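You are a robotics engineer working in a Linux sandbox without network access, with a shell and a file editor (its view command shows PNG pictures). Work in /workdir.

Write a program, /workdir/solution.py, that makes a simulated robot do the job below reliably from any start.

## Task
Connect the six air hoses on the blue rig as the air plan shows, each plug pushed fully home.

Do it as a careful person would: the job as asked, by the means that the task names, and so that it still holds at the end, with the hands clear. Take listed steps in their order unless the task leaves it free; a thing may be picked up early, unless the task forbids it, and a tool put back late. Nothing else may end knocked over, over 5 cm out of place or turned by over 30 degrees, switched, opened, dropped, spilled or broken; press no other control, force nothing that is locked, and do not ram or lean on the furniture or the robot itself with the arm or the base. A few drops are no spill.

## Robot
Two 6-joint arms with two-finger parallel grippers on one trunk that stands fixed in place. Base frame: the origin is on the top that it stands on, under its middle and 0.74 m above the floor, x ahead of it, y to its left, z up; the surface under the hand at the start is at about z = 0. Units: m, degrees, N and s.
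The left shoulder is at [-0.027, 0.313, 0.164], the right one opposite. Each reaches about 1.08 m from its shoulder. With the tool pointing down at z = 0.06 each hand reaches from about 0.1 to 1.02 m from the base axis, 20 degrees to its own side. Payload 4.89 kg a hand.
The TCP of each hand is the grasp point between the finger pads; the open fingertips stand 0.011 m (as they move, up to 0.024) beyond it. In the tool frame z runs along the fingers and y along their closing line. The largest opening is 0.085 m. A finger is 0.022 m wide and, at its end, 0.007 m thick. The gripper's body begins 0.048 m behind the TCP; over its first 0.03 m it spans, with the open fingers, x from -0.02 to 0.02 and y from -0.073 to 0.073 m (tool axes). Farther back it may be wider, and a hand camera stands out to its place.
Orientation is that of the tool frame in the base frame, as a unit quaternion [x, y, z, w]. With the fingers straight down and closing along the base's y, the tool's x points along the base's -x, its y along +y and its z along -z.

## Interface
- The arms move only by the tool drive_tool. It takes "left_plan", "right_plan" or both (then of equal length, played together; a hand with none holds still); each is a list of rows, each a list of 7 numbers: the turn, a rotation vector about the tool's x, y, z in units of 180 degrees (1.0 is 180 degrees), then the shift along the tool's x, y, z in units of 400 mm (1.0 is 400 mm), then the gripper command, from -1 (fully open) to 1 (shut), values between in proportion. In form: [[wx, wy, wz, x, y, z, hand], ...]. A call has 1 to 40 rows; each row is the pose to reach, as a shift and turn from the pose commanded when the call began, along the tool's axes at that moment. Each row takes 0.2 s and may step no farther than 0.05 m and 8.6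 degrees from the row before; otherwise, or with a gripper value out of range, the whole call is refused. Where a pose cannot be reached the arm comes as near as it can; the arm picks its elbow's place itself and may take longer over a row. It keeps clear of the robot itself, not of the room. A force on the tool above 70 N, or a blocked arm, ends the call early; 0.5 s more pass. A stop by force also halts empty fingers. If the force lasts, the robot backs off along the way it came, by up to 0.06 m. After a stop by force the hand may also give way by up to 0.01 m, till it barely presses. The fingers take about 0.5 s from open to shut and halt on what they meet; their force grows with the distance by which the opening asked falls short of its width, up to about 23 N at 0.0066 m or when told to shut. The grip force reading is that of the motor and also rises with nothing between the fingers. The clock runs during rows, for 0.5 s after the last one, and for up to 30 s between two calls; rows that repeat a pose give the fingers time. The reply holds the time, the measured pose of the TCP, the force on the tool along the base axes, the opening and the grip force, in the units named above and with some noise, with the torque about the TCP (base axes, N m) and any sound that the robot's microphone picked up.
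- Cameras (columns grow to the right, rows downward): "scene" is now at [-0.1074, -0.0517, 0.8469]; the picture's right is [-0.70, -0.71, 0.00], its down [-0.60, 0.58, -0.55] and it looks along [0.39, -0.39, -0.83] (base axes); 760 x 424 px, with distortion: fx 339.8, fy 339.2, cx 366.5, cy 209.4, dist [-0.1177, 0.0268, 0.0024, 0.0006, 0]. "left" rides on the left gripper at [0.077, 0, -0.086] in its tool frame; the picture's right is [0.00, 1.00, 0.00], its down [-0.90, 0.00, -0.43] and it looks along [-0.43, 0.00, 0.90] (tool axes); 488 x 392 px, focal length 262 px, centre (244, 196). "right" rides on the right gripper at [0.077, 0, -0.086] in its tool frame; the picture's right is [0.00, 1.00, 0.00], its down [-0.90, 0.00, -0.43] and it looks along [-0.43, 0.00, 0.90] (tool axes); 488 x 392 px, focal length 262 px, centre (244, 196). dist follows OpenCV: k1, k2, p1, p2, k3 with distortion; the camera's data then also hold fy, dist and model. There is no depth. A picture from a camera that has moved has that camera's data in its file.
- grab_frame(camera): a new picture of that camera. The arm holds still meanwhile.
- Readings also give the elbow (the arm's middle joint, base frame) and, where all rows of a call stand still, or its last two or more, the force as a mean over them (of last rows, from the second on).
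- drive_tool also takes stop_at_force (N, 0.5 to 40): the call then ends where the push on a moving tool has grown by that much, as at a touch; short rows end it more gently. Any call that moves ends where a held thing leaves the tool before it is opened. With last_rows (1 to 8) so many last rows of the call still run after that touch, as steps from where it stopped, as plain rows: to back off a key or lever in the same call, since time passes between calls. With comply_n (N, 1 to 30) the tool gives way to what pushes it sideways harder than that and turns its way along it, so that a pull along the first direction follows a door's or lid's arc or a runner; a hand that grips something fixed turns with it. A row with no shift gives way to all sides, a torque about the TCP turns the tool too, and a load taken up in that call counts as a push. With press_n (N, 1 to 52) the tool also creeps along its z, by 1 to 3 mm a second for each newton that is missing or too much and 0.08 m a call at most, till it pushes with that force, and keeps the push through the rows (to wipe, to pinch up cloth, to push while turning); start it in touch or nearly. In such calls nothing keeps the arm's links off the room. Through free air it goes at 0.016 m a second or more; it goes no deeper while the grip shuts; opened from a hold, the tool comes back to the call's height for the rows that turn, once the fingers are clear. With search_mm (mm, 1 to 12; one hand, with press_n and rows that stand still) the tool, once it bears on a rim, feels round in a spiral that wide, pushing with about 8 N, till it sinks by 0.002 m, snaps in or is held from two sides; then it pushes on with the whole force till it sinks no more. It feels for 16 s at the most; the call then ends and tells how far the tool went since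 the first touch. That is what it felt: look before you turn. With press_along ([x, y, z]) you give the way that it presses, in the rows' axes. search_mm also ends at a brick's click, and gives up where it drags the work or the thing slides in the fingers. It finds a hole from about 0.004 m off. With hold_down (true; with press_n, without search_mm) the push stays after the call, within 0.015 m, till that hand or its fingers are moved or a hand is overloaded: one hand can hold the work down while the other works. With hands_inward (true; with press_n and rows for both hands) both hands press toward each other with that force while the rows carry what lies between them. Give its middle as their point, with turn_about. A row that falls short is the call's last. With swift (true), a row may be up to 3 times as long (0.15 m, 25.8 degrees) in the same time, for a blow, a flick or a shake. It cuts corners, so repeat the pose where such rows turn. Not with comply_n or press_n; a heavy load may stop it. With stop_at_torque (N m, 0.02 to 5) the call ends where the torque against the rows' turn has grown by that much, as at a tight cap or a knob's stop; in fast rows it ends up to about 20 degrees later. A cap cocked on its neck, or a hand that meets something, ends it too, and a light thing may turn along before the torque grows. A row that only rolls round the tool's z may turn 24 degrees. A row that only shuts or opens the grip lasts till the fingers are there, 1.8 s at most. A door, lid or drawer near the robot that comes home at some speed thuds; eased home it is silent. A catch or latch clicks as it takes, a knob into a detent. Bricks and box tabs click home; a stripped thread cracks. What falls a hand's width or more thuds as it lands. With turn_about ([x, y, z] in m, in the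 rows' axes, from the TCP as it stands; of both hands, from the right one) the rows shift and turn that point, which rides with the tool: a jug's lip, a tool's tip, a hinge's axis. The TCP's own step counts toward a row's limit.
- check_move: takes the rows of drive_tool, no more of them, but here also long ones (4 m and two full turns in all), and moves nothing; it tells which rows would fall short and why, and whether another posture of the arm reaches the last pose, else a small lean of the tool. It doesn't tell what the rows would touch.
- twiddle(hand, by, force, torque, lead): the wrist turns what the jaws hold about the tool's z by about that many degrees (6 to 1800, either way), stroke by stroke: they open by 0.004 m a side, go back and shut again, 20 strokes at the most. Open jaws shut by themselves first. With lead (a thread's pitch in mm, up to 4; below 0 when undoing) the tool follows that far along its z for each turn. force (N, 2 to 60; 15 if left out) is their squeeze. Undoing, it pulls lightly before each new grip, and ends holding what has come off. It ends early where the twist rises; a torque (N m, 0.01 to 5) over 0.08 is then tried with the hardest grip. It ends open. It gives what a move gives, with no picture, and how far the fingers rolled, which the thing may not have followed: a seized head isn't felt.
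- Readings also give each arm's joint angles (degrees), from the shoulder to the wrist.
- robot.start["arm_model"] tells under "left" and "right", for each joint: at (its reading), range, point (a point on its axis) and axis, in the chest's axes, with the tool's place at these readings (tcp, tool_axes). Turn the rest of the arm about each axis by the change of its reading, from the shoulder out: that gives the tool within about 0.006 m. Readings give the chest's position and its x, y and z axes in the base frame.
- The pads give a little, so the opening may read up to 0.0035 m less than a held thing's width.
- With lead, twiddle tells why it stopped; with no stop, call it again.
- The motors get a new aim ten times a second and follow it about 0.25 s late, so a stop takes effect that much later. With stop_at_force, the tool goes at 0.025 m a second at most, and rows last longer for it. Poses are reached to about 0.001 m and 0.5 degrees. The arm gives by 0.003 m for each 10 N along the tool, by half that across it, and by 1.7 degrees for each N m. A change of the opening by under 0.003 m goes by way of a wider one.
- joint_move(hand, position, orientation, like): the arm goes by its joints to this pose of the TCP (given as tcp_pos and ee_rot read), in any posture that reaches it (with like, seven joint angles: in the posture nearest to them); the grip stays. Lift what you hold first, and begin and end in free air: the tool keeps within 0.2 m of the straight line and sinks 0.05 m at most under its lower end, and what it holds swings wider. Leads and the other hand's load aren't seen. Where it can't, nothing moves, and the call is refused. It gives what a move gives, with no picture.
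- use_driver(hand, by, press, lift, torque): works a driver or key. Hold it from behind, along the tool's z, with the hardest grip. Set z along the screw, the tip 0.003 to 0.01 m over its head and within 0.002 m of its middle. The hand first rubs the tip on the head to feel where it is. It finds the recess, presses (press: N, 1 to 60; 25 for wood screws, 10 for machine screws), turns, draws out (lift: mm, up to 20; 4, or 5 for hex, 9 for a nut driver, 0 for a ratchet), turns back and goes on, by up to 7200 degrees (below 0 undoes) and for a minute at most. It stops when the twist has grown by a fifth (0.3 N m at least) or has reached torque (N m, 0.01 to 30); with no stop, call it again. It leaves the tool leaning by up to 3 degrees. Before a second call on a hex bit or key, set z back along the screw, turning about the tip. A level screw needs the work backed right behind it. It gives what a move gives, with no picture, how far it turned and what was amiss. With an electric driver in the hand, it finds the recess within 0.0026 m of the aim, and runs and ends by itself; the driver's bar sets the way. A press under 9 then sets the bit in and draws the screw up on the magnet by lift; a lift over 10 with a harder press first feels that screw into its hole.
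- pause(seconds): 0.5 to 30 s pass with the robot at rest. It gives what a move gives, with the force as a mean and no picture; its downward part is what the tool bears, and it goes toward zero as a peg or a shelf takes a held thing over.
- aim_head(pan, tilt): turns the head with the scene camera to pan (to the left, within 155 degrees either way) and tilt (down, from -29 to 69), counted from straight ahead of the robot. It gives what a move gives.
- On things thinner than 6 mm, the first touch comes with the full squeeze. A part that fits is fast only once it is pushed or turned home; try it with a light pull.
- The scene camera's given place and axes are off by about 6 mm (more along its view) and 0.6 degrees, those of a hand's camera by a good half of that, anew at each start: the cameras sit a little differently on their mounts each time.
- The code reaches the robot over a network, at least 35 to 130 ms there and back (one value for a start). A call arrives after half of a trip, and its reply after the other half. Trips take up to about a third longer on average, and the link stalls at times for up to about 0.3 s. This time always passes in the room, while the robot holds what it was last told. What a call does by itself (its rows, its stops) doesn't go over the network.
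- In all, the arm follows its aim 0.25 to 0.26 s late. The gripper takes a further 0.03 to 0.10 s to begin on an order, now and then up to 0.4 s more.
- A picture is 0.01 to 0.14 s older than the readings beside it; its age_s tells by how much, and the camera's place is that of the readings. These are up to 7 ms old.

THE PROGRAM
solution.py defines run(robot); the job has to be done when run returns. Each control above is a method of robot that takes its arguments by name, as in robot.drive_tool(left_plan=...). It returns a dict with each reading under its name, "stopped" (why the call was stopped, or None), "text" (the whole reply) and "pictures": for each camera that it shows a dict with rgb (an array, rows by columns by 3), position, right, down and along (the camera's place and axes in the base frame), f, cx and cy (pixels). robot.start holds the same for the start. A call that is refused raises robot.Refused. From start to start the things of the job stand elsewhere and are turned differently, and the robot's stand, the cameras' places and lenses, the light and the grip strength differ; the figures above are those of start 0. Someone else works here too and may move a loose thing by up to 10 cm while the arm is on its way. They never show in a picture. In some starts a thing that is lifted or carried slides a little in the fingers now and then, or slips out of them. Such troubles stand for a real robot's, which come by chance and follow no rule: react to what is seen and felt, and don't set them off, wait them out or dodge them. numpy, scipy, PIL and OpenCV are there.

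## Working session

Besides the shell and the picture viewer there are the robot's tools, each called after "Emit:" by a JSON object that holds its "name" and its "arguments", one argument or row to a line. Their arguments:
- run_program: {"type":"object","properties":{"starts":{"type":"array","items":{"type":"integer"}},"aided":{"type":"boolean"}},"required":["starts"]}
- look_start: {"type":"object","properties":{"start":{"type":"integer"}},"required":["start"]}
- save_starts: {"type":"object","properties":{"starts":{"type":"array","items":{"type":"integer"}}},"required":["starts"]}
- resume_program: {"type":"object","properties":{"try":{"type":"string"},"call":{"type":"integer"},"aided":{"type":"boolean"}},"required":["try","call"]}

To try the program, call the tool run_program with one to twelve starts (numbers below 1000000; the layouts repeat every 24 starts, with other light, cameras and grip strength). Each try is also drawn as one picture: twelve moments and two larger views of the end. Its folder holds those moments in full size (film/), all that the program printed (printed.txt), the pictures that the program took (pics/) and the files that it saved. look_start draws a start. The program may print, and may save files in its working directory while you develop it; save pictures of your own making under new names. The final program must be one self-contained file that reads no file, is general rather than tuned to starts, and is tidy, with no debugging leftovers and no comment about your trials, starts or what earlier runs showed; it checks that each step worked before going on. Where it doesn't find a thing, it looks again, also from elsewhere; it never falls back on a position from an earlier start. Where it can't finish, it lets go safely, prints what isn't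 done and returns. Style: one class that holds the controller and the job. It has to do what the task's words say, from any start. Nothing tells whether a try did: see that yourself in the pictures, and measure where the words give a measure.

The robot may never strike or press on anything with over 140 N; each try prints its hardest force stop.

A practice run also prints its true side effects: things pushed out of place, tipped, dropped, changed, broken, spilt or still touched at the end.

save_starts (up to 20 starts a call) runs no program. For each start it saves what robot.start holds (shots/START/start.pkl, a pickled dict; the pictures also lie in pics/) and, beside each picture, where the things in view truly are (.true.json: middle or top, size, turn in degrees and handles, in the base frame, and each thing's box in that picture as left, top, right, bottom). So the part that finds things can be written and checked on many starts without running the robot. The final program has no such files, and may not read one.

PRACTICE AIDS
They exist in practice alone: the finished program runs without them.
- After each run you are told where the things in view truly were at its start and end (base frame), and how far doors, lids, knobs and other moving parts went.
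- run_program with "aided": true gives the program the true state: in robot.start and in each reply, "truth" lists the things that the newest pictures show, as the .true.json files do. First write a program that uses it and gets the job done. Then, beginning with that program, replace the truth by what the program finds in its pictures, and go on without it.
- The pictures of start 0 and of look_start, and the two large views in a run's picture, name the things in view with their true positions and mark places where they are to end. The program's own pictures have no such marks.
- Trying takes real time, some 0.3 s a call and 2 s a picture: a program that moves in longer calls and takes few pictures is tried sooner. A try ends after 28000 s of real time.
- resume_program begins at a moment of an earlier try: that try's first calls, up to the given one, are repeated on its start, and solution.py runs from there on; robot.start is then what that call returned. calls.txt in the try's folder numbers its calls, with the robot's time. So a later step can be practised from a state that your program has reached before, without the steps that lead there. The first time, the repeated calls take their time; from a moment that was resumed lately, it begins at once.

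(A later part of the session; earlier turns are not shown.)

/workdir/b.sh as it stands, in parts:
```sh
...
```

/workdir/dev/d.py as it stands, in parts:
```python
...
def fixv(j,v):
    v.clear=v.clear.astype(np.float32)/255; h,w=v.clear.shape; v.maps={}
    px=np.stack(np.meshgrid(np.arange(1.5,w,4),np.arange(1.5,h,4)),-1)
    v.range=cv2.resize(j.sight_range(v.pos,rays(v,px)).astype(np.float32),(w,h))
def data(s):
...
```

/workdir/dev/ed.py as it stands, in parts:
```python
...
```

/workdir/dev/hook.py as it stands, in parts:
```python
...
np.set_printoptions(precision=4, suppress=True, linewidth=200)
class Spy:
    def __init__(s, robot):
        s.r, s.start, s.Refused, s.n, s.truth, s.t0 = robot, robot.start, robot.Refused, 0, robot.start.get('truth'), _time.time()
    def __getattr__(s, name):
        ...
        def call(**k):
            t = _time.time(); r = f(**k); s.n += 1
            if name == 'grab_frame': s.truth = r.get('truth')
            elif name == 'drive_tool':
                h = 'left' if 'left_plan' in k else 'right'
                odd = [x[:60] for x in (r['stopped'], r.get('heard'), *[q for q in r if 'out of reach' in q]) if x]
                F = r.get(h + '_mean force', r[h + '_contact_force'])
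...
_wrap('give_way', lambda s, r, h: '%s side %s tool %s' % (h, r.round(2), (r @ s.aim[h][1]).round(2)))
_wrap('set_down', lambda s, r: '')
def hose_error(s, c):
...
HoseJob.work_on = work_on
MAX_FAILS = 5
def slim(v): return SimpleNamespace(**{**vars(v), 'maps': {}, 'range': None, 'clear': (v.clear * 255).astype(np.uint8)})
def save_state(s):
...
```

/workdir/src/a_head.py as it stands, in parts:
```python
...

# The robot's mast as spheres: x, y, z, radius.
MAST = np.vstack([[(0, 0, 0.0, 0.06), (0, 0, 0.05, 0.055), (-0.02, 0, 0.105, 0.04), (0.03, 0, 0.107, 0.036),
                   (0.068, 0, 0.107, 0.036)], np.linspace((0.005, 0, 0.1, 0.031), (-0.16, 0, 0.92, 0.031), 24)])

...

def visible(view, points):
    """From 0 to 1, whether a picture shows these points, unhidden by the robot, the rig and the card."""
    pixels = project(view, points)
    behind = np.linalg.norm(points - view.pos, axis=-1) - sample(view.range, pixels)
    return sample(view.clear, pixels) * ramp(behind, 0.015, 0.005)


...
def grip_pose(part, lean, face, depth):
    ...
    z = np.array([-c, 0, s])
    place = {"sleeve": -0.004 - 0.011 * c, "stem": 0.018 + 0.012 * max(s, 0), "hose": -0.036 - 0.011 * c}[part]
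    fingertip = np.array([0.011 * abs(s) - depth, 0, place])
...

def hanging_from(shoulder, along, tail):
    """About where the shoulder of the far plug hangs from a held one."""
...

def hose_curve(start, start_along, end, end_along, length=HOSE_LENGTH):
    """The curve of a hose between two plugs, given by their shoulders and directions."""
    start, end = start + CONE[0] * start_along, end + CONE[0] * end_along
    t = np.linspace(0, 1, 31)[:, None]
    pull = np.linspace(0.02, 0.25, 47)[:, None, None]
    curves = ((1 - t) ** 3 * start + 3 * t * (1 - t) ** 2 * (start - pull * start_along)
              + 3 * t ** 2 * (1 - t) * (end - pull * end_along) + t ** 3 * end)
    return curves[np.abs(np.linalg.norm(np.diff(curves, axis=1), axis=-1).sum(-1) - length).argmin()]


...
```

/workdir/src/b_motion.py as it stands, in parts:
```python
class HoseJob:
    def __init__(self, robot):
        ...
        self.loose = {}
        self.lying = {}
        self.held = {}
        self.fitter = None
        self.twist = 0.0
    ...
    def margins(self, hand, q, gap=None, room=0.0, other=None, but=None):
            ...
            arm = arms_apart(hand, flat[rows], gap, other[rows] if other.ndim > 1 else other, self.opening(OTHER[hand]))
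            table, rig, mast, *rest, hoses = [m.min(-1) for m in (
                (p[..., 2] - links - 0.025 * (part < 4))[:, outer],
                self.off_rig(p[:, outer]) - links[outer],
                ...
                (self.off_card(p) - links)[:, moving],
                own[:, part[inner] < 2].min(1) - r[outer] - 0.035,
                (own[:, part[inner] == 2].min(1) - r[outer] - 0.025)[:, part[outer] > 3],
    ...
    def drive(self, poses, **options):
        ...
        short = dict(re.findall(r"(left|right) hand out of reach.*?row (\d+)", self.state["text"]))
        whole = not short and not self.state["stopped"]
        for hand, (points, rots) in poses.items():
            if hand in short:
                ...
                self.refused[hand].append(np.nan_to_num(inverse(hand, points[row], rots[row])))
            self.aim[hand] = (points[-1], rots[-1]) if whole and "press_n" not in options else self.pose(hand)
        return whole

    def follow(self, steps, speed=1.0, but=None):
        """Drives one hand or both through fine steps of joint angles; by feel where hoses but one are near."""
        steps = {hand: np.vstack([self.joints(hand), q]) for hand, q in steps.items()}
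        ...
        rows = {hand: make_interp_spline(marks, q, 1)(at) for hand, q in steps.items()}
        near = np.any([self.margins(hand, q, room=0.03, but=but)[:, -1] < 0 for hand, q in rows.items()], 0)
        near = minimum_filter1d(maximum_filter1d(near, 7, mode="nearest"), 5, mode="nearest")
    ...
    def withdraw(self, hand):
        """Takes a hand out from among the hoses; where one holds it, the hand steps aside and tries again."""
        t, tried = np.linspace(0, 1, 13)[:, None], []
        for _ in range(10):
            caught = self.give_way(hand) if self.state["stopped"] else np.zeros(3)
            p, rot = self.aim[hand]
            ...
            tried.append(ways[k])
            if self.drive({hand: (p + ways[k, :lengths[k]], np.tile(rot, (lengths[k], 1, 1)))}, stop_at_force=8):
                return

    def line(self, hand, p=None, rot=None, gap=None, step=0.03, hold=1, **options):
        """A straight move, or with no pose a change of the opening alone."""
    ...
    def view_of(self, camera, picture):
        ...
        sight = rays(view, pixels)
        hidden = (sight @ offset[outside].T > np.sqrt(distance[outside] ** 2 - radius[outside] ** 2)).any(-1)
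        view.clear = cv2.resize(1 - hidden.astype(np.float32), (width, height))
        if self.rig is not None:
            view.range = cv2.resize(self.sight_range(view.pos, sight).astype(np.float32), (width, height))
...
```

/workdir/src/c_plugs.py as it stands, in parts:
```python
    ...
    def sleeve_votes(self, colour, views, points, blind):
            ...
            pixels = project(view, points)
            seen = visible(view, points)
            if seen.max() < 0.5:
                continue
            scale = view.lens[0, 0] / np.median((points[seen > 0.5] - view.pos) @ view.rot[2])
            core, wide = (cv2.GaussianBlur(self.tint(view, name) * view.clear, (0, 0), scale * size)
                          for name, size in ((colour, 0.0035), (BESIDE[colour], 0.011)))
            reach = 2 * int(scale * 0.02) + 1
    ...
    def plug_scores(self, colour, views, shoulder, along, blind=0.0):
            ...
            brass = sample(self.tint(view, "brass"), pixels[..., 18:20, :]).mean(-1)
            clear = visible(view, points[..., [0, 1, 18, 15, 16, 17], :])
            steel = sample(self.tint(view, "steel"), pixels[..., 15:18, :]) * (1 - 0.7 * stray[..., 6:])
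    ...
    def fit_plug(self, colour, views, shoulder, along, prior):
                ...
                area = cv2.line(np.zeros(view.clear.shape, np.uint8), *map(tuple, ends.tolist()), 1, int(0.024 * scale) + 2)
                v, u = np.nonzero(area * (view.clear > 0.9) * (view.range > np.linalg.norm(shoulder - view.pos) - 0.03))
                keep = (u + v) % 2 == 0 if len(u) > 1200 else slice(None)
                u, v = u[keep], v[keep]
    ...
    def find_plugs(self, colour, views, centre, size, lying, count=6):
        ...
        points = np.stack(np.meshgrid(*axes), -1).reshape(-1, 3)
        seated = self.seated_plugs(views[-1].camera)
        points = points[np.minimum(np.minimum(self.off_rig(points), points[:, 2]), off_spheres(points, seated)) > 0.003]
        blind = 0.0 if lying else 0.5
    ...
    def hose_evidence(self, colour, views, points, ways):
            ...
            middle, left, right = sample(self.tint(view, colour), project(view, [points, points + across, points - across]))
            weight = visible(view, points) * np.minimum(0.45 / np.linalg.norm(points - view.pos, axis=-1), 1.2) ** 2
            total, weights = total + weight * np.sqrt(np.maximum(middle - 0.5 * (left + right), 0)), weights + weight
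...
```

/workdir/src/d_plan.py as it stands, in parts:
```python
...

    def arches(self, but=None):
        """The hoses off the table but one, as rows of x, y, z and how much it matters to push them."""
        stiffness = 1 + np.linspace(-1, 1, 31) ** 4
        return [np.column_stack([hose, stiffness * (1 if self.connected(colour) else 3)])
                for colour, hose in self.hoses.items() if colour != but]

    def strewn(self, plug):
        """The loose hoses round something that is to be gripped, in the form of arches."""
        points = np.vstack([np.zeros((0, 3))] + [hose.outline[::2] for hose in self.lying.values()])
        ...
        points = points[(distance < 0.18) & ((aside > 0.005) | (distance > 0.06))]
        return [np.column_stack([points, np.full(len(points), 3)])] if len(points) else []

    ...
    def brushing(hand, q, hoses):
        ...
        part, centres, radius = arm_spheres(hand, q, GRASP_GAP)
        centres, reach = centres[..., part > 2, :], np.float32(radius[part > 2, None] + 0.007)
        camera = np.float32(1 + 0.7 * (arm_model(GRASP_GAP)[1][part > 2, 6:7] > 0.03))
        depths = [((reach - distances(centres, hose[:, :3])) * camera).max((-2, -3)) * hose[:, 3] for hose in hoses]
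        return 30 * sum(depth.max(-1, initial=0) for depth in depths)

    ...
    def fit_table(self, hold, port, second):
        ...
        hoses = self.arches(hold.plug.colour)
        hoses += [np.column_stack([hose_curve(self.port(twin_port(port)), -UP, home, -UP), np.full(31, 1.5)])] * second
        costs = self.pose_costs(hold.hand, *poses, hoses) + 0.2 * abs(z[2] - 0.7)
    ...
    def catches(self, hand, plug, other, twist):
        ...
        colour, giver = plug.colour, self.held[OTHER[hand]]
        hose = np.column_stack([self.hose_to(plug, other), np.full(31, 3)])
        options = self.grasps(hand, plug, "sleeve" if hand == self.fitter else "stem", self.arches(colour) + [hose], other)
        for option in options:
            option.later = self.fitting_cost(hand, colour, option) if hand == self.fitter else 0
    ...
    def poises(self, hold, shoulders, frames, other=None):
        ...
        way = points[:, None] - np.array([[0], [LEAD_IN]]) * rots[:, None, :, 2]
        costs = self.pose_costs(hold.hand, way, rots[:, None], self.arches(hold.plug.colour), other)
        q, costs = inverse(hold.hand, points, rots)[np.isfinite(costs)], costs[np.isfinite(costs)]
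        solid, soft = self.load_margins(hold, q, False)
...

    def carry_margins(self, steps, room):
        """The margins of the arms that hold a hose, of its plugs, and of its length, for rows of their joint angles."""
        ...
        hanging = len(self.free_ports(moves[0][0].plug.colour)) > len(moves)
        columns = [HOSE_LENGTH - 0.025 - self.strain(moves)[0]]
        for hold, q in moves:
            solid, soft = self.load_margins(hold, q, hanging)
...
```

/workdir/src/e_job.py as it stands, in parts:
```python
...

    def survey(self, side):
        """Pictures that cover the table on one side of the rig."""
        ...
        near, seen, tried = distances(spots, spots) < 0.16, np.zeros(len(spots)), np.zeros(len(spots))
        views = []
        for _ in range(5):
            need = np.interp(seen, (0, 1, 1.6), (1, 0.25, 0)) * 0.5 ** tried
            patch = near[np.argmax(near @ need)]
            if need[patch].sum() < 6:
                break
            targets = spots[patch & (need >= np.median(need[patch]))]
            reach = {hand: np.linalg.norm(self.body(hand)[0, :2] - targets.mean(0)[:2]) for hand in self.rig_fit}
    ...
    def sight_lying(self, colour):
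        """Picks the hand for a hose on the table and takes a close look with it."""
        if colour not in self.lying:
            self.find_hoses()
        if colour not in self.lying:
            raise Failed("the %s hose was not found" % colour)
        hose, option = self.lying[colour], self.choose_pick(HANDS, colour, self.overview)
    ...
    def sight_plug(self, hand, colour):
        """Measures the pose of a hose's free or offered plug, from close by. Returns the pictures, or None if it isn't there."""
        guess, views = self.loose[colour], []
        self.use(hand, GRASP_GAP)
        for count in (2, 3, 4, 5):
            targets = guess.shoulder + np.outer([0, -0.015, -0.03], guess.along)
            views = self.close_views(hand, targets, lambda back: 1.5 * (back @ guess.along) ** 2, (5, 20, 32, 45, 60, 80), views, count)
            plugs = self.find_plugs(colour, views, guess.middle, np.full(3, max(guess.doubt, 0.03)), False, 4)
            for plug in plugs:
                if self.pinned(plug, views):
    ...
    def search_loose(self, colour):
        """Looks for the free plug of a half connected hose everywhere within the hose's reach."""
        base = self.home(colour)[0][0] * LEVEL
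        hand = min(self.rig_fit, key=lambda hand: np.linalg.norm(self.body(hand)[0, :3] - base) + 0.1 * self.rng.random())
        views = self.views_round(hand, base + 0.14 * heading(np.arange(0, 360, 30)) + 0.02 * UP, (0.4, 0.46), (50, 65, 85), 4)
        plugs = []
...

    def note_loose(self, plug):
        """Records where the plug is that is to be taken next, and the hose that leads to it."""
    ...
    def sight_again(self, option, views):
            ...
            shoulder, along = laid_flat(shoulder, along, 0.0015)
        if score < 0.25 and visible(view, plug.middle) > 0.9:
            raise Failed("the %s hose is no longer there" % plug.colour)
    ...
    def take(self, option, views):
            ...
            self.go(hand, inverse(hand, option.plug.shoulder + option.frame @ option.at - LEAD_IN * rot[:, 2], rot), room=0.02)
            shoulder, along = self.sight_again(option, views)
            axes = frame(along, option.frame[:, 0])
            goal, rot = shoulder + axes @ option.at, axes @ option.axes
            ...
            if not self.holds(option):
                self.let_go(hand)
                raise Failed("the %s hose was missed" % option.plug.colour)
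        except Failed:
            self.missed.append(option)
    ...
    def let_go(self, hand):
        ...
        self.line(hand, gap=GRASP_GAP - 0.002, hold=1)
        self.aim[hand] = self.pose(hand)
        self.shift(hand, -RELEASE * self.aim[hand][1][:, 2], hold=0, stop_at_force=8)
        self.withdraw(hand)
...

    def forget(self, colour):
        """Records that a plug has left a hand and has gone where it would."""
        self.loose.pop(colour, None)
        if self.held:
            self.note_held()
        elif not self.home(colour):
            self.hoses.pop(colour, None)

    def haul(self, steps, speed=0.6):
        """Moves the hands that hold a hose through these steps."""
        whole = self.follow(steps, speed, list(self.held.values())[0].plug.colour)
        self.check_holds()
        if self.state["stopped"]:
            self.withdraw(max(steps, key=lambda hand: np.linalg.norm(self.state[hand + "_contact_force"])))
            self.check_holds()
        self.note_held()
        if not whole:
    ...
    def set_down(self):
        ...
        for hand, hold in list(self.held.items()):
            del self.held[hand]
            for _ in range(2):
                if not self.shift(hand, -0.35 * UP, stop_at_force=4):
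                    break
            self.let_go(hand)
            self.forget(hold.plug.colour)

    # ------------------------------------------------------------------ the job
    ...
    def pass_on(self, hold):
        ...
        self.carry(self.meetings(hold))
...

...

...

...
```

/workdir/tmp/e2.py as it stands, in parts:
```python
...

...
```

```bash
cd /workdir && rm -rf dev/src_v34 && cp -r src dev/src_v34 && cat > tmp/e1.py <<'EOF'
exec(open('dev/ed.py').read())
# a
sub(B,'''            self.aim[hand] = (points[-1], rots[-1]) if whole and "press_n" not in options else self.pose(hand)
        return whole''','''            self.aim[hand] = self.pose(hand)
        return not short and not self.state["stopped"]''')
sub(B,'''        whole = not short and not self.state["stopped"]
''','')
sub(E,'''        self.aim[hand] = self.pose(hand)
        self.shift(hand, -RELEASE''','''        self.shift(hand, -RELEASE''')
# b
sub(A,'''def visible(view, points):
    """From 0 to 1, whether a picture shows these points, unhidden by the robot, the rig and the card."""
    pixels = project(view, points)
    behind = np.linalg.norm(points - view.pos, axis=-1) - sample(view.range, pixels)
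    return sample(view.clear, pixels) * ramp(behind, 0.015, 0.005)
''','''def visible(view, points, colour="black"):
    """From 0 to 1, whether a picture shows these points. Black things don't show in front of the robot either."""
    pixels, distance = project(view, points), np.linalg.norm(points - view.pos, axis=-1)
    free = sample(view.clear, pixels) if colour == "black" else ramp(sample(view.to_robot, pixels) - distance, 0, 0.01)
    return free * ramp(distance - sample(view.range, pixels), 0.015, 0.005)
''')
sub(B,'''        hidden = (sight @ offset[outside].T > np.sqrt(distance[outside] ** 2 - radius[outside] ** 2)).any(-1)
        view.clear = cv2.resize(1 - hidden.astype(np.float32), (width, height))
''','''        hits = sight @ offset[outside].T > np.sqrt(distance[outside] ** 2 - radius[outside] ** 2)
        view.clear = cv2.resize(1 - hits.any(-1).astype(np.float32), (width, height))
        nearest = np.where(hits, (distance - 0.5 * radius)[outside], 2).min(-1, initial=2).astype(np.float32)
        view.to_robot = cv2.resize(nearest, (width, height), interpolation=cv2.INTER_NEAREST)
''')
sub(C,'''            seen = visible(view, points)
''','''            seen = visible(view, points, colour)
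''')
sub(C,'''            core, wide = (cv2.GaussianBlur(self.tint(view, name) * view.clear, (0, 0), scale * size)
''','''            mask = view.clear if colour == "black" else 1
            core, wide = (cv2.GaussianBlur(self.tint(view, name) * mask, (0, 0), scale * size)
''')
sub(C,"clear = visible(view, points[..., [0, 1, 18, 15, 16, 17], :])","clear = visible(view, points[..., [0, 1, 18, 15, 16, 17], :], colour)")
sub(C,'''                v, u = np.nonzero(area * (view.clear > 0.9) * (view.range > np.linalg.norm(shoulder - view.pos) - 0.03))
''','''                distance = np.linalg.norm(shoulder - view.pos)
                free = view.clear > 0.9 if colour == "black" else view.to_robot > distance + 0.02
                v, u = np.nonzero(area * free * (view.range > distance - 0.03))
''')
sub(C,"weight = visible(view, points) * np.minimum(0.45","weight = visible(view, points, colour) * np.minimum(0.45")
sub(E,"if score < 0.25 and visible(view, plug.middle) > 0.9:","if score < 0.25 and visible(view, plug.middle, plug.colour) > 0.9:")
# f
sub(A,'''# The robot's mast as spheres: x, y, z, radius.''','''# The robot's mast and head as spheres: x, y, z, radius.''')
sub(A,'''np.linspace((0.005, 0, 0.1, 0.031), (-0.16, 0, 0.92, 0.031), 24)])''','''np.linspace((0.005, 0, 0.1, 0.031), (-0.16, 0, 0.92, 0.031), 24),
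                  (-0.13, 0, 0.85, 0.17)])''')
sub(B,'''            table, rig, mast, *rest, hoses = [m.min(-1) for m in (
''','''            folded = 0.1 * (np.radians([143, 135]) - flat[rows][:, [2, 4]]).max(-1, keepdims=True)
            table, rig, mast, *rest, hoses = [m.min(-1) for m in (
''')
sub(B,"own[:, part[inner] < 2].min(1) - r[outer] - 0.035,","np.minimum(own[:, part[inner] < 2].min(1) - r[outer] - 0.035, folded),")
# h
sub(A,'place = {"sleeve": -0.004 - 0.011 * c,','place = {"sleeve": -0.0062 - 0.011 * c,')
# d: berth
sub(D,'''    def arches(self, but=None):
        """The hoses off the table but one, as rows of x, y, z and how much it matters to push them."""
        stiffness = 1 + np.linspace(-1, 1, 31) ** 4
        return [np.column_stack([hose, stiffness * (1 if self.connected(colour) else 3)])
                for colour, hose in self.hoses.items() if colour != but]
''','''    def arches(self, but=None, berth=0.007):
        """The hoses off the table but one, each as a hindrance."""
        stiffness = 1 + np.linspace(-1, 1, 31) ** 4
        return [hindrance(hose, stiffness * (1 if self.connected(colour) else 3), berth)
                for colour, hose in self.hoses.items() if colour != but]
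''')
sub(D,'''"""The loose hoses round something that is to be gripped, in the form of arches."""''','''"""The loose hoses round something that is to be gripped, as a hindrance."""''')
sub(D,"return [np.column_stack([points, np.full(len(points), 3)])] if len(points) else []","return [hindrance(points, 3)] if len(points) else []")
sub(D,"np.float32(radius[part > 2, None] + 0.007)","np.float32(radius[part > 2, None])")
sub(D,'''        depths = [((reach - distances(centres, hose[:, :3])) * camera).max((-2, -3)) * hose[:, 3] for hose in hoses]
''','''        depths = [((reach + hose.berth - distances(centres, hose.points)) * camera).max((-2, -3)) * hose.weight for hose in hoses]
''')
sub(D,"hoses += [np.column_stack([hose_curve(self.port(twin_port(port)), -UP, home, -UP), np.full(31, 1.5)])] * second","hoses += [hindrance(hose_curve(self.port(twin_port(port)), -UP, home, -UP), 1.5)] * second")
sub(D,'''        hose = np.column_stack([self.hose_to(plug, other), np.full(31, 3)])
        options = self.grasps(hand, plug, "sleeve" if hand == self.fitter else "stem", self.arches(colour) + [hose], other)
''','''        hoses = self.arches(colour, 0.03) + [hindrance(self.hose_to(plug, other), 3)]
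        options = self.grasps(hand, plug, "sleeve" if hand == self.fitter else "stem", hoses, other)
''')
sub(D,"self.arches(hold.plug.colour), other)\n        q, costs = inverse","self.arches(hold.plug.colour, 0.02), other)\n        q, costs = inverse")
sub(A,'''def hanging_from(''','''def hindrance(points, weight, berth=0.007):
    """Points of a hose, how much it matters to push them, and how far a hand should keep from them."""
    return SimpleNamespace(points=points, weight=weight, berth=berth)


def hanging_from(''')
# e: vectorised curve
sub(A,'''    start, end = start + CONE[0] * start_along, end + CONE[0] * end_along
    t = np.linspace(0, 1, 31)[:, None]
    pull = np.linspace(0.02, 0.25, 47)[:, None, None]
    curves = ((1 - t) ** 3 * start + 3 * t * (1 - t) ** 2 * (start - pull * start_along)
              + 3 * t ** 2 * (1 - t) * (end - pull * end_along) + t ** 3 * end)
    return curves[np.abs(np.linalg.norm(np.diff(curves, axis=1), axis=-1).sum(-1) - length).argmin()]
''','''    start, start_along, end, end_along = [v[..., None, :] for v in (start, start_along, end, end_along)]
    t, pull = np.linspace(0, 1, 31)[:, None], 0.15
    chord = (1 - t) ** 2 * (1 + 2 * t) * (start + CONE[0] * start_along) + t ** 2 * (3 - 2 * t) * (end + CONE[0] * end_along)
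    bulge = -3 * t * (1 - t) * ((1 - t) * start_along + t * end_along)
    for _ in range(6):
        used = np.linalg.norm(np.diff(chord + pull * bulge, axis=-2), axis=-1, keepdims=True).sum(-2, keepdims=True)
        pull = np.clip(pull + 0.7 * (HOSE_LENGTH - used), 0.02, 0.25)
    return chord + pull * bulge
''')
sub(A,"def hose_curve(start, start_along, end, end_along, length=HOSE_LENGTH):","def hose_curve(start, start_along, end, end_along):")
sub(D,'''        columns = [HOSE_LENGTH - 0.025 - self.strain(moves)[0]]
''','''        columns = [HOSE_LENGTH - 0.025 - self.strain(moves)[0], self.hose_margin(moves) if room else np.ones(len(moves[0][1]))]
''')
sub(D,'''    def carry_margins(self''','''    def hose_margin(self, moves):
        """For holds with rows of joint angles: how far their hose is from winding round a hand."""
        plug = moves[0][0].plug
        ends = [(shoulder, axes[..., 2]) for shoulder, axes in self.home(plug.colour) + [self.held_pose(*move) for move in moves]]
        ends += [(hanging_from(*ends[0], plug.tail), -UP)]
        curve, margins = hose_curve(*ends[0], *ends[1])[:, 4:-4:2, None], []
        for hold, q in moves:
            part, centres, radius = arm_spheres(hold.hand, q, WIDTHS["sleeve"])
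            margins += [(np.linalg.norm(curve - centres[:, None, part > 2], axis=-1) - radius[part > 2]).min((1, 2)),
                        -0.05 * (link_axes(q)[:, 5, 2] - 0.4)]
        return np.min(margins, 0)

    def carry_margins(self''')
sub(B,'''    def follow(self, steps, speed=1.0, but=None):
        """Drives one hand or both through fine steps of joint angles; by feel where hoses but one are near."""''','''    def follow(self, steps, speed=1.0):
        """Drives one hand or both through fine steps of joint angles; by feel with a hose in hand or near one."""''')
sub(B,"near = np.any([self.margins(hand, q, room=0.03, but=but)[:, -1] < 0 for hand, q in rows.items()], 0)","near = np.any([(self.margins(hand, q, room=0.03)[:, -1] < 0) | (hand in self.held) for hand, q in rows.items()], 0)")
# withdraw
sub(B,'''where one holds it, the hand steps aside and tries again."""''','''where one holds it, the hand steps aside and tries again.

        Returns whether the hand came free.
        """''')
sub(B,'''        for _ in range(10):
            caught =''','''        for _ in range(4 if hand in self.held else 10):
            caught =''')
sub(B,'''np.tile(rot, (lengths[k], 1, 1)))}, stop_at_force=8):
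                return
''','''np.tile(rot, (lengths[k], 1, 1)))}, stop_at_force=8):
                return True
        return False
''')
sub(E,'''        whole = self.follow(steps, speed, list(self.held.values())[0].plug.colour)
        self.check_holds()
        if self.state["stopped"]:
            self.withdraw(max(steps, key=lambda hand: np.linalg.norm(self.state[hand + "_contact_force"])))
            self.check_holds()
''','''        whole = self.follow(steps, speed)
        self.check_holds()
        if self.state["stopped"]:
            hand = max(steps, key=lambda hand: np.linalg.norm(self.state[hand + "_contact_force"]))
            if not self.withdraw(hand):
                self.give_up(hand)
                raise Failed("the %s hand was caught and has let go" % hand)
            self.check_holds()
''')
sub(E,'''                self.let_go(hand)
                self.forget(colour)
                raise Failed("the %s hose slipped''','''                self.give_up(hand)
                raise Failed("the %s hose slipped''')
sub(E,'''    def forget(self, colour):
        """Records that a plug has left a hand and has gone where it would."""
        self.loose.pop(colour, None)
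        if self.held:
            self.note_held()
        elif not self.home(colour):
            self.hoses.pop(colour, None)
''','''    def give_up(self, hand):
        """Lets a plug go where it will."""
        colour, place = self.held[hand].plug.colour, self.aim[hand][0] * LEVEL
        self.let_go(hand)
        self.loose.pop(colour, None)
        if self.held:
            self.note_held()
        elif not self.home(colour):
            self.hoses.pop(colour, None)
            self.fallen[colour] = place
''')
sub(E,'''            del self.held[hand]
            for _ in range(2):
                if not self.shift(hand, -0.35 * UP, stop_at_force=4):
                    break
            self.let_go(hand)
            self.forget(hold.plug.colour)
''','''            del self.held[hand]
            for _ in range(2):
                if not self.shift(hand, -0.35 * UP, stop_at_force=4):
                    break
            self.held[hand] = hold
            self.give_up(hand)
''')
sub(B,'''        self.lying = {}
''','''        self.lying = {}
        self.fallen = {}
''')
# i
sub(E,'''        if colour not in self.lying:
            self.find_hoses()
        if colour not in self.lying:
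            raise''','''        if colour in self.fallen:
            place = self.fallen.pop(colour)
            views = self.views_round(self.nearest_hand(place), place + 0.14 * heading(np.arange(0, 360, 30)), (0.4, 0.46), (55, 70, 88), 3)
            self.overview += views
            if views:
                self.find_hose(colour, views, place, (0.27, 0.27))
        if colour not in self.lying:
            self.find_hoses()
        if colour not in self.lying:
            raise''')
sub(E,'''    def survey(self, side):''','''    def nearest_hand(self, place):
        return min(self.rig_fit, key=lambda hand: np.linalg.norm(self.body(hand)[0, :3] - place) + 0.1 * self.rng.random())

    def survey(self, side):''')
# c
sub(E,'''        guess, views = self.loose[colour], []
        self.use(hand, GRASP_GAP)
        for count in (2, 3, 4, 5):
            targets = guess.shoulder + np.outer([0, -0.015, -0.03], guess.along)
            views = self.close_views(hand, targets, lambda back: 1.5 * (back @ guess.along) ** 2, (5, 20, 32, 45, 60, 80), views, count)
            plugs = self.find_plugs(colour, views, guess.middle, np.full(3, max(guess.doubt, 0.03)), False, 4)
''','''        guess, views = self.loose[colour], []
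        self.use(hand, GRASP_GAP)
        for count in (2, 3, 4, 5):
            targets = guess.shoulder + np.outer([0, -0.015, -0.03], guess.along)
            views = self.close_views(hand, targets, lambda back: 1.5 * (back @ guess.along) ** 2, (5, 20, 32, 45, 60, 80), views, count)
            plugs = self.find_plugs(colour, views, guess.middle, np.full(3, max(guess.doubt, 0.03)), False, 4)
''')
sub(E,'''        base = self.home(colour)[0][0] * LEVEL
        hand = min(self.rig_fit, key=lambda hand: np.linalg.norm(self.body(hand)[0, :3] - base) + 0.1 * self.rng.random())
        views = self.views_round(hand, base''','''        base = self.home(colour)[0][0] * LEVEL
        views = self.views_round(self.nearest_hand(base), base''')
sub(E,'''    def note_loose(self, plug):''','''    def search_held(self, hold):
        """Looks for the plug that a hand offers everywhere round and under that hand. Says whether it was found."""
        colour, hand = hold.plug.colour, OTHER[hold.hand]
        size = np.array([0.12, 0.12, 0.12] if self.home(colour) else [0.16, 0.16, 0.22])
        centre = self.held_pose(hold, self.joints(hold.hand))[0] - (size[2] - 0.08) * UP
        targets = centre + 0.6 * size * np.array(list(product((-1, 1), repeat=3)))
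        views = self.views_round(hand, targets, (0.33, 0.4, 0.47), (5, 20, 35, 50), 3)
        plugs = self.find_plugs(colour, views, centre, size, False) if views else []
        if plugs:
            self.note_loose(plug_at(colour, plugs[0].shoulder, plugs[0].along, doubt=0.04))
        return bool(plugs)

    def note_loose(self, plug):''')
sub(C,'''        seated = self.seated_plugs(views[-1].camera)
''','''        held = [(*self.held_pose(hold, self.joints(hand))[0], 0.024) for hand, hold in self.held.items()
                if hold.ready and not self.home(colour)]
        seated = np.vstack([self.seated_plugs(views[-1].camera)] + held)
''')
sub(E,'''        views = self.sight_plug(taker, colour)
        self.check_holds()
        if views is None:
            raise Failed("the offered %s plug was not seen" % colour)
''','''        views = []
        if hold.part != "sleeve" or not self.home(colour) or not self.holds(hold):
            views = self.sight_plug(taker, colour) or (self.search_held(hold) and self.sight_plug(taker, colour))
            self.check_holds()
            if not views:
                raise Failed("the offered %s plug was not seen" % colour)
''')
sub(E,'''        if self.home(colour):
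            self.let_go(hold.hand)
        self.note_held()
''','''        if self.home(colour) or np.linalg.norm(self.aim[taker][0] - self.aim[hold.hand][0]) < 0.45 * hold.plug.tail:
            self.let_go(hold.hand)
        self.note_held()
''')
sub(E,'''            shoulder, along = self.sight_again(option, views)
''','''            shoulder, along = self.sight_again(option, views) if views else (option.plug.shoulder, option.plug.along)
''')
sub(E,'''            self.carry(self.partings(hold))
            self.let_go(hold.hand)
            self.note_held()
''','''            self.release(hold)
''')
sub(E,'''    def work_on(self, colour):''','''    def release(self, hold):
        """Lets one end of a hose go, if that can be done from where it would hang from the other hand anyway."""
        try:
            self.carry(self.partings(hold))
        finally:
            if len(self.held) == 2:
                self.give_up(hold.hand)

    def work_on(self, colour):''')
# dev
H='/workdir/dev/hook.py'
sub(H,"'range': None, 'clear'","'range': None, 'to_robot': (v.to_robot[::4, ::4] * 127).astype(np.uint8), 'clear'")
sub(H,"MAX_FAILS = 5","MAX_FAILS = 9")
sub(H,"            if name == 'grab_frame': s.truth = r.get('truth')","""            if name == 'grab_frame':
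                s.truth = r.get('truth'); h = k['camera']
                if h + '_tcp_pos' in r and s.last and np.linalg.norm(np.subtract(r[h + '_tcp_pos'], s.last[h + '_tcp_pos'])) > 0.0007: log('   LAG', np.subtract(r[h + '_tcp_pos'], s.last[h + '_tcp_pos']))""")
sub(H,"                h = 'left' if 'left_plan' in k else 'right'\n","                h = 'left' if 'left_plan' in k else 'right'; s.last = r\n")
sub(H,"class Spy:\n","class Spy:\n    last = None\n")
sub(H,"_wrap('set_down'","_wrap('search_held', lambda s, r, h: r)\n_wrap('give_up', lambda s, r, h: h)\n_wrap('set_down'")
sub('/workdir/dev/d.py',"v.maps={}\n","v.maps={}\n    v.to_robot=cv2.resize(v.to_robot.astype(np.float32)/127,(w,h),interpolation=cv2.INTER_NEAREST) if hasattr(v,'to_robot') else v.clear*2\n")
EOF
python3 tmp/e1.py && sh b.sh && grep -n "forget\|\[:, :3\]" src/*.py | head -20; (timeout 560 python3 dev/m1.py 2 > tmp/o1.txt 2>&1 &  timeout 560 python3 dev/m1.py 21 > tmp/o2.txt 2>&1; wait; cat tmp/o1.txt tmp/o2.txt | cut -c1-330)
```

```text
src/a_head.py:115:    gaps = distances(points, spheres[:, :3])
src/b_motion.py:307:        offset, radius = spheres[:, :3] - view.pos, spheres[:, 3] * 1.15 + 0.001
src/b_motion.py:349:            centres = np.concatenate([own, np.tile(fixed[:, :3], (len(free), 1, 1))], 1) - eye[free, None]
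src/d_plan.py:268:        tips, frames = samples[:, :3] - STEM[1] * UP, plug_frame(*samples[:, 3:].T)
src/d_plan.py:271:        q, costs = self.poises(hold, (samples[:, :3] - hanging_from(0, frames[..., 2], hold.plug.tail))[keep], frames[keep])
== start 2 [ 0.35 -0.56  0.  ]
orange t192 cpu25  [r sleeve lean25 f+1 c0.10] c1.03(0/16) tw0 [l stem lean-0 f+1 c0.54] c0.71(0/88)BLOW tw69 c0.89(0/16) tw56 [r sleeve lean40 f-1 c0.84] c0.47(0/17)5 tw-9
yellow t187 cpu29  [r sleeve lean48 f+1 c0.12] c1.19(0/16) tw0 [l stem lean20 f-1 c1.58] c0.41(0/98)GATE SHUT tw24 c1.43(0/11) tw61 [r sleeve lean40 f-1 c1.13] c0.63(0/9)4 tw-85
red    t182 cpu31  [l stem lean-25 f+1 c0.83] c0.81(0/16) tw0 [r sleeve lean48 f+1 c0.60] c0.58(0/100)6 tw7 c1.11(0/16) tw-3 [r sleeve lean48 f+1 c1.07] c0.81(0/9)GATE OPEN tw4
no free way for the right arm; it stays where it is
green  t211 cpu53  [l sleeve lean48 f+1 c0.68] c1.22(0/16) tw0 [r stem lean20 f-1 c1.33] c0.73(0/48)3 tw-7 c1.51(0/13) tw-29 [l sleeve lean40 f+1 c1.14] c0.68(0/2)KNOCK tw-59
blue   t183 cpu28  [r sleeve lean62 f+1 c0.47] c0.96(0/16) tw0 [l stem lean20 f+1 c0.66] c0.47(0/100)LIFT DOWN tw16 c0.70(0/16) tw23 [r sleeve lean55 f+1 c0.56] c0.11(0/13)1 tw-17
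black  t194 cpu36  [r sleeve lean48 f+1 c1.76] c2.68(0/16) tw0 [l stem lean20 f+1 c2.56] c2.15(0/100)2 tw8 c2.29(0/16) tw37 [r sleeve lean40 f-1 c2.04] c1.61(0/5)LIFT UP tw136
== start 21 [ 0.35 -0.36  0.  ]
orange t185 cpu40  [r sleeve lean40 f+1 c0.12] c0.86(0/16) tw0 [l stem lean0 f+1 c0.21] c0.19(0/100)5 tw19 c0.57(0/16) tw-9 [r sleeve lean62 f+1 c0.52] c0.20(0/18)BLOW tw-10
yellow t199 cpu36  [r sleeve lean30 f-1 c0.15] c0.95(0/16) tw0 [l stem lean20 f+1 c0.44] c0.15(0/73)GATE SHUT tw18 c0.78(0/16) tw-36 [r sleeve lean62 f+1 c0.66] c0.18(0/16)4 tw-47
red    t195 cpu36  [r sleeve lean48 f+1 c0.40] c1.03(0/16) tw0 [l stem lean20 f+1 c0.86] c0.62(0/100)6 tw30 c1.22(0/16) tw-25 [r sleeve lean40 f-1 c1.08] c0.70(0/6)GATE OPEN tw75
green  t246 cpu53  [l sleeve lean48 f+1 c0.17] c0.69(0/16) tw0 !!no way to take the offered green plug['pass_on'] c0.70(0/16) tw0 [r stem lean-0 f+1 c0.30] c0.25(0/100)3 tw18 c0.65(0/16) tw-62 [l sleeve lean62 f+1 c0.53] c0.14(0/18)KNOCK tw-34
blue   t232 cpu47  [r sleeve lean40 f+1 c0.92] c1.68(0/16) tw0 [l stem lean20 f+1 c1.35] c1.60(0/100)1 tw97 c2.24(0/16) tw-37 [r sleeve lean40 f-1 c2.05] c1.58(0/7)LIFT DOWN tw126
black  t223 cpu55  [l sleeve lean25 f+1 c0.87] c1.53(0/16) tw0 [r stem lean20 f+1 c2.35] c1.43(0/56)2 tw6 c1.06(0/16) tw37 [l sleeve lean62 f+1 c0.87] c0.39(1/16)LIFT UP tw-67
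```

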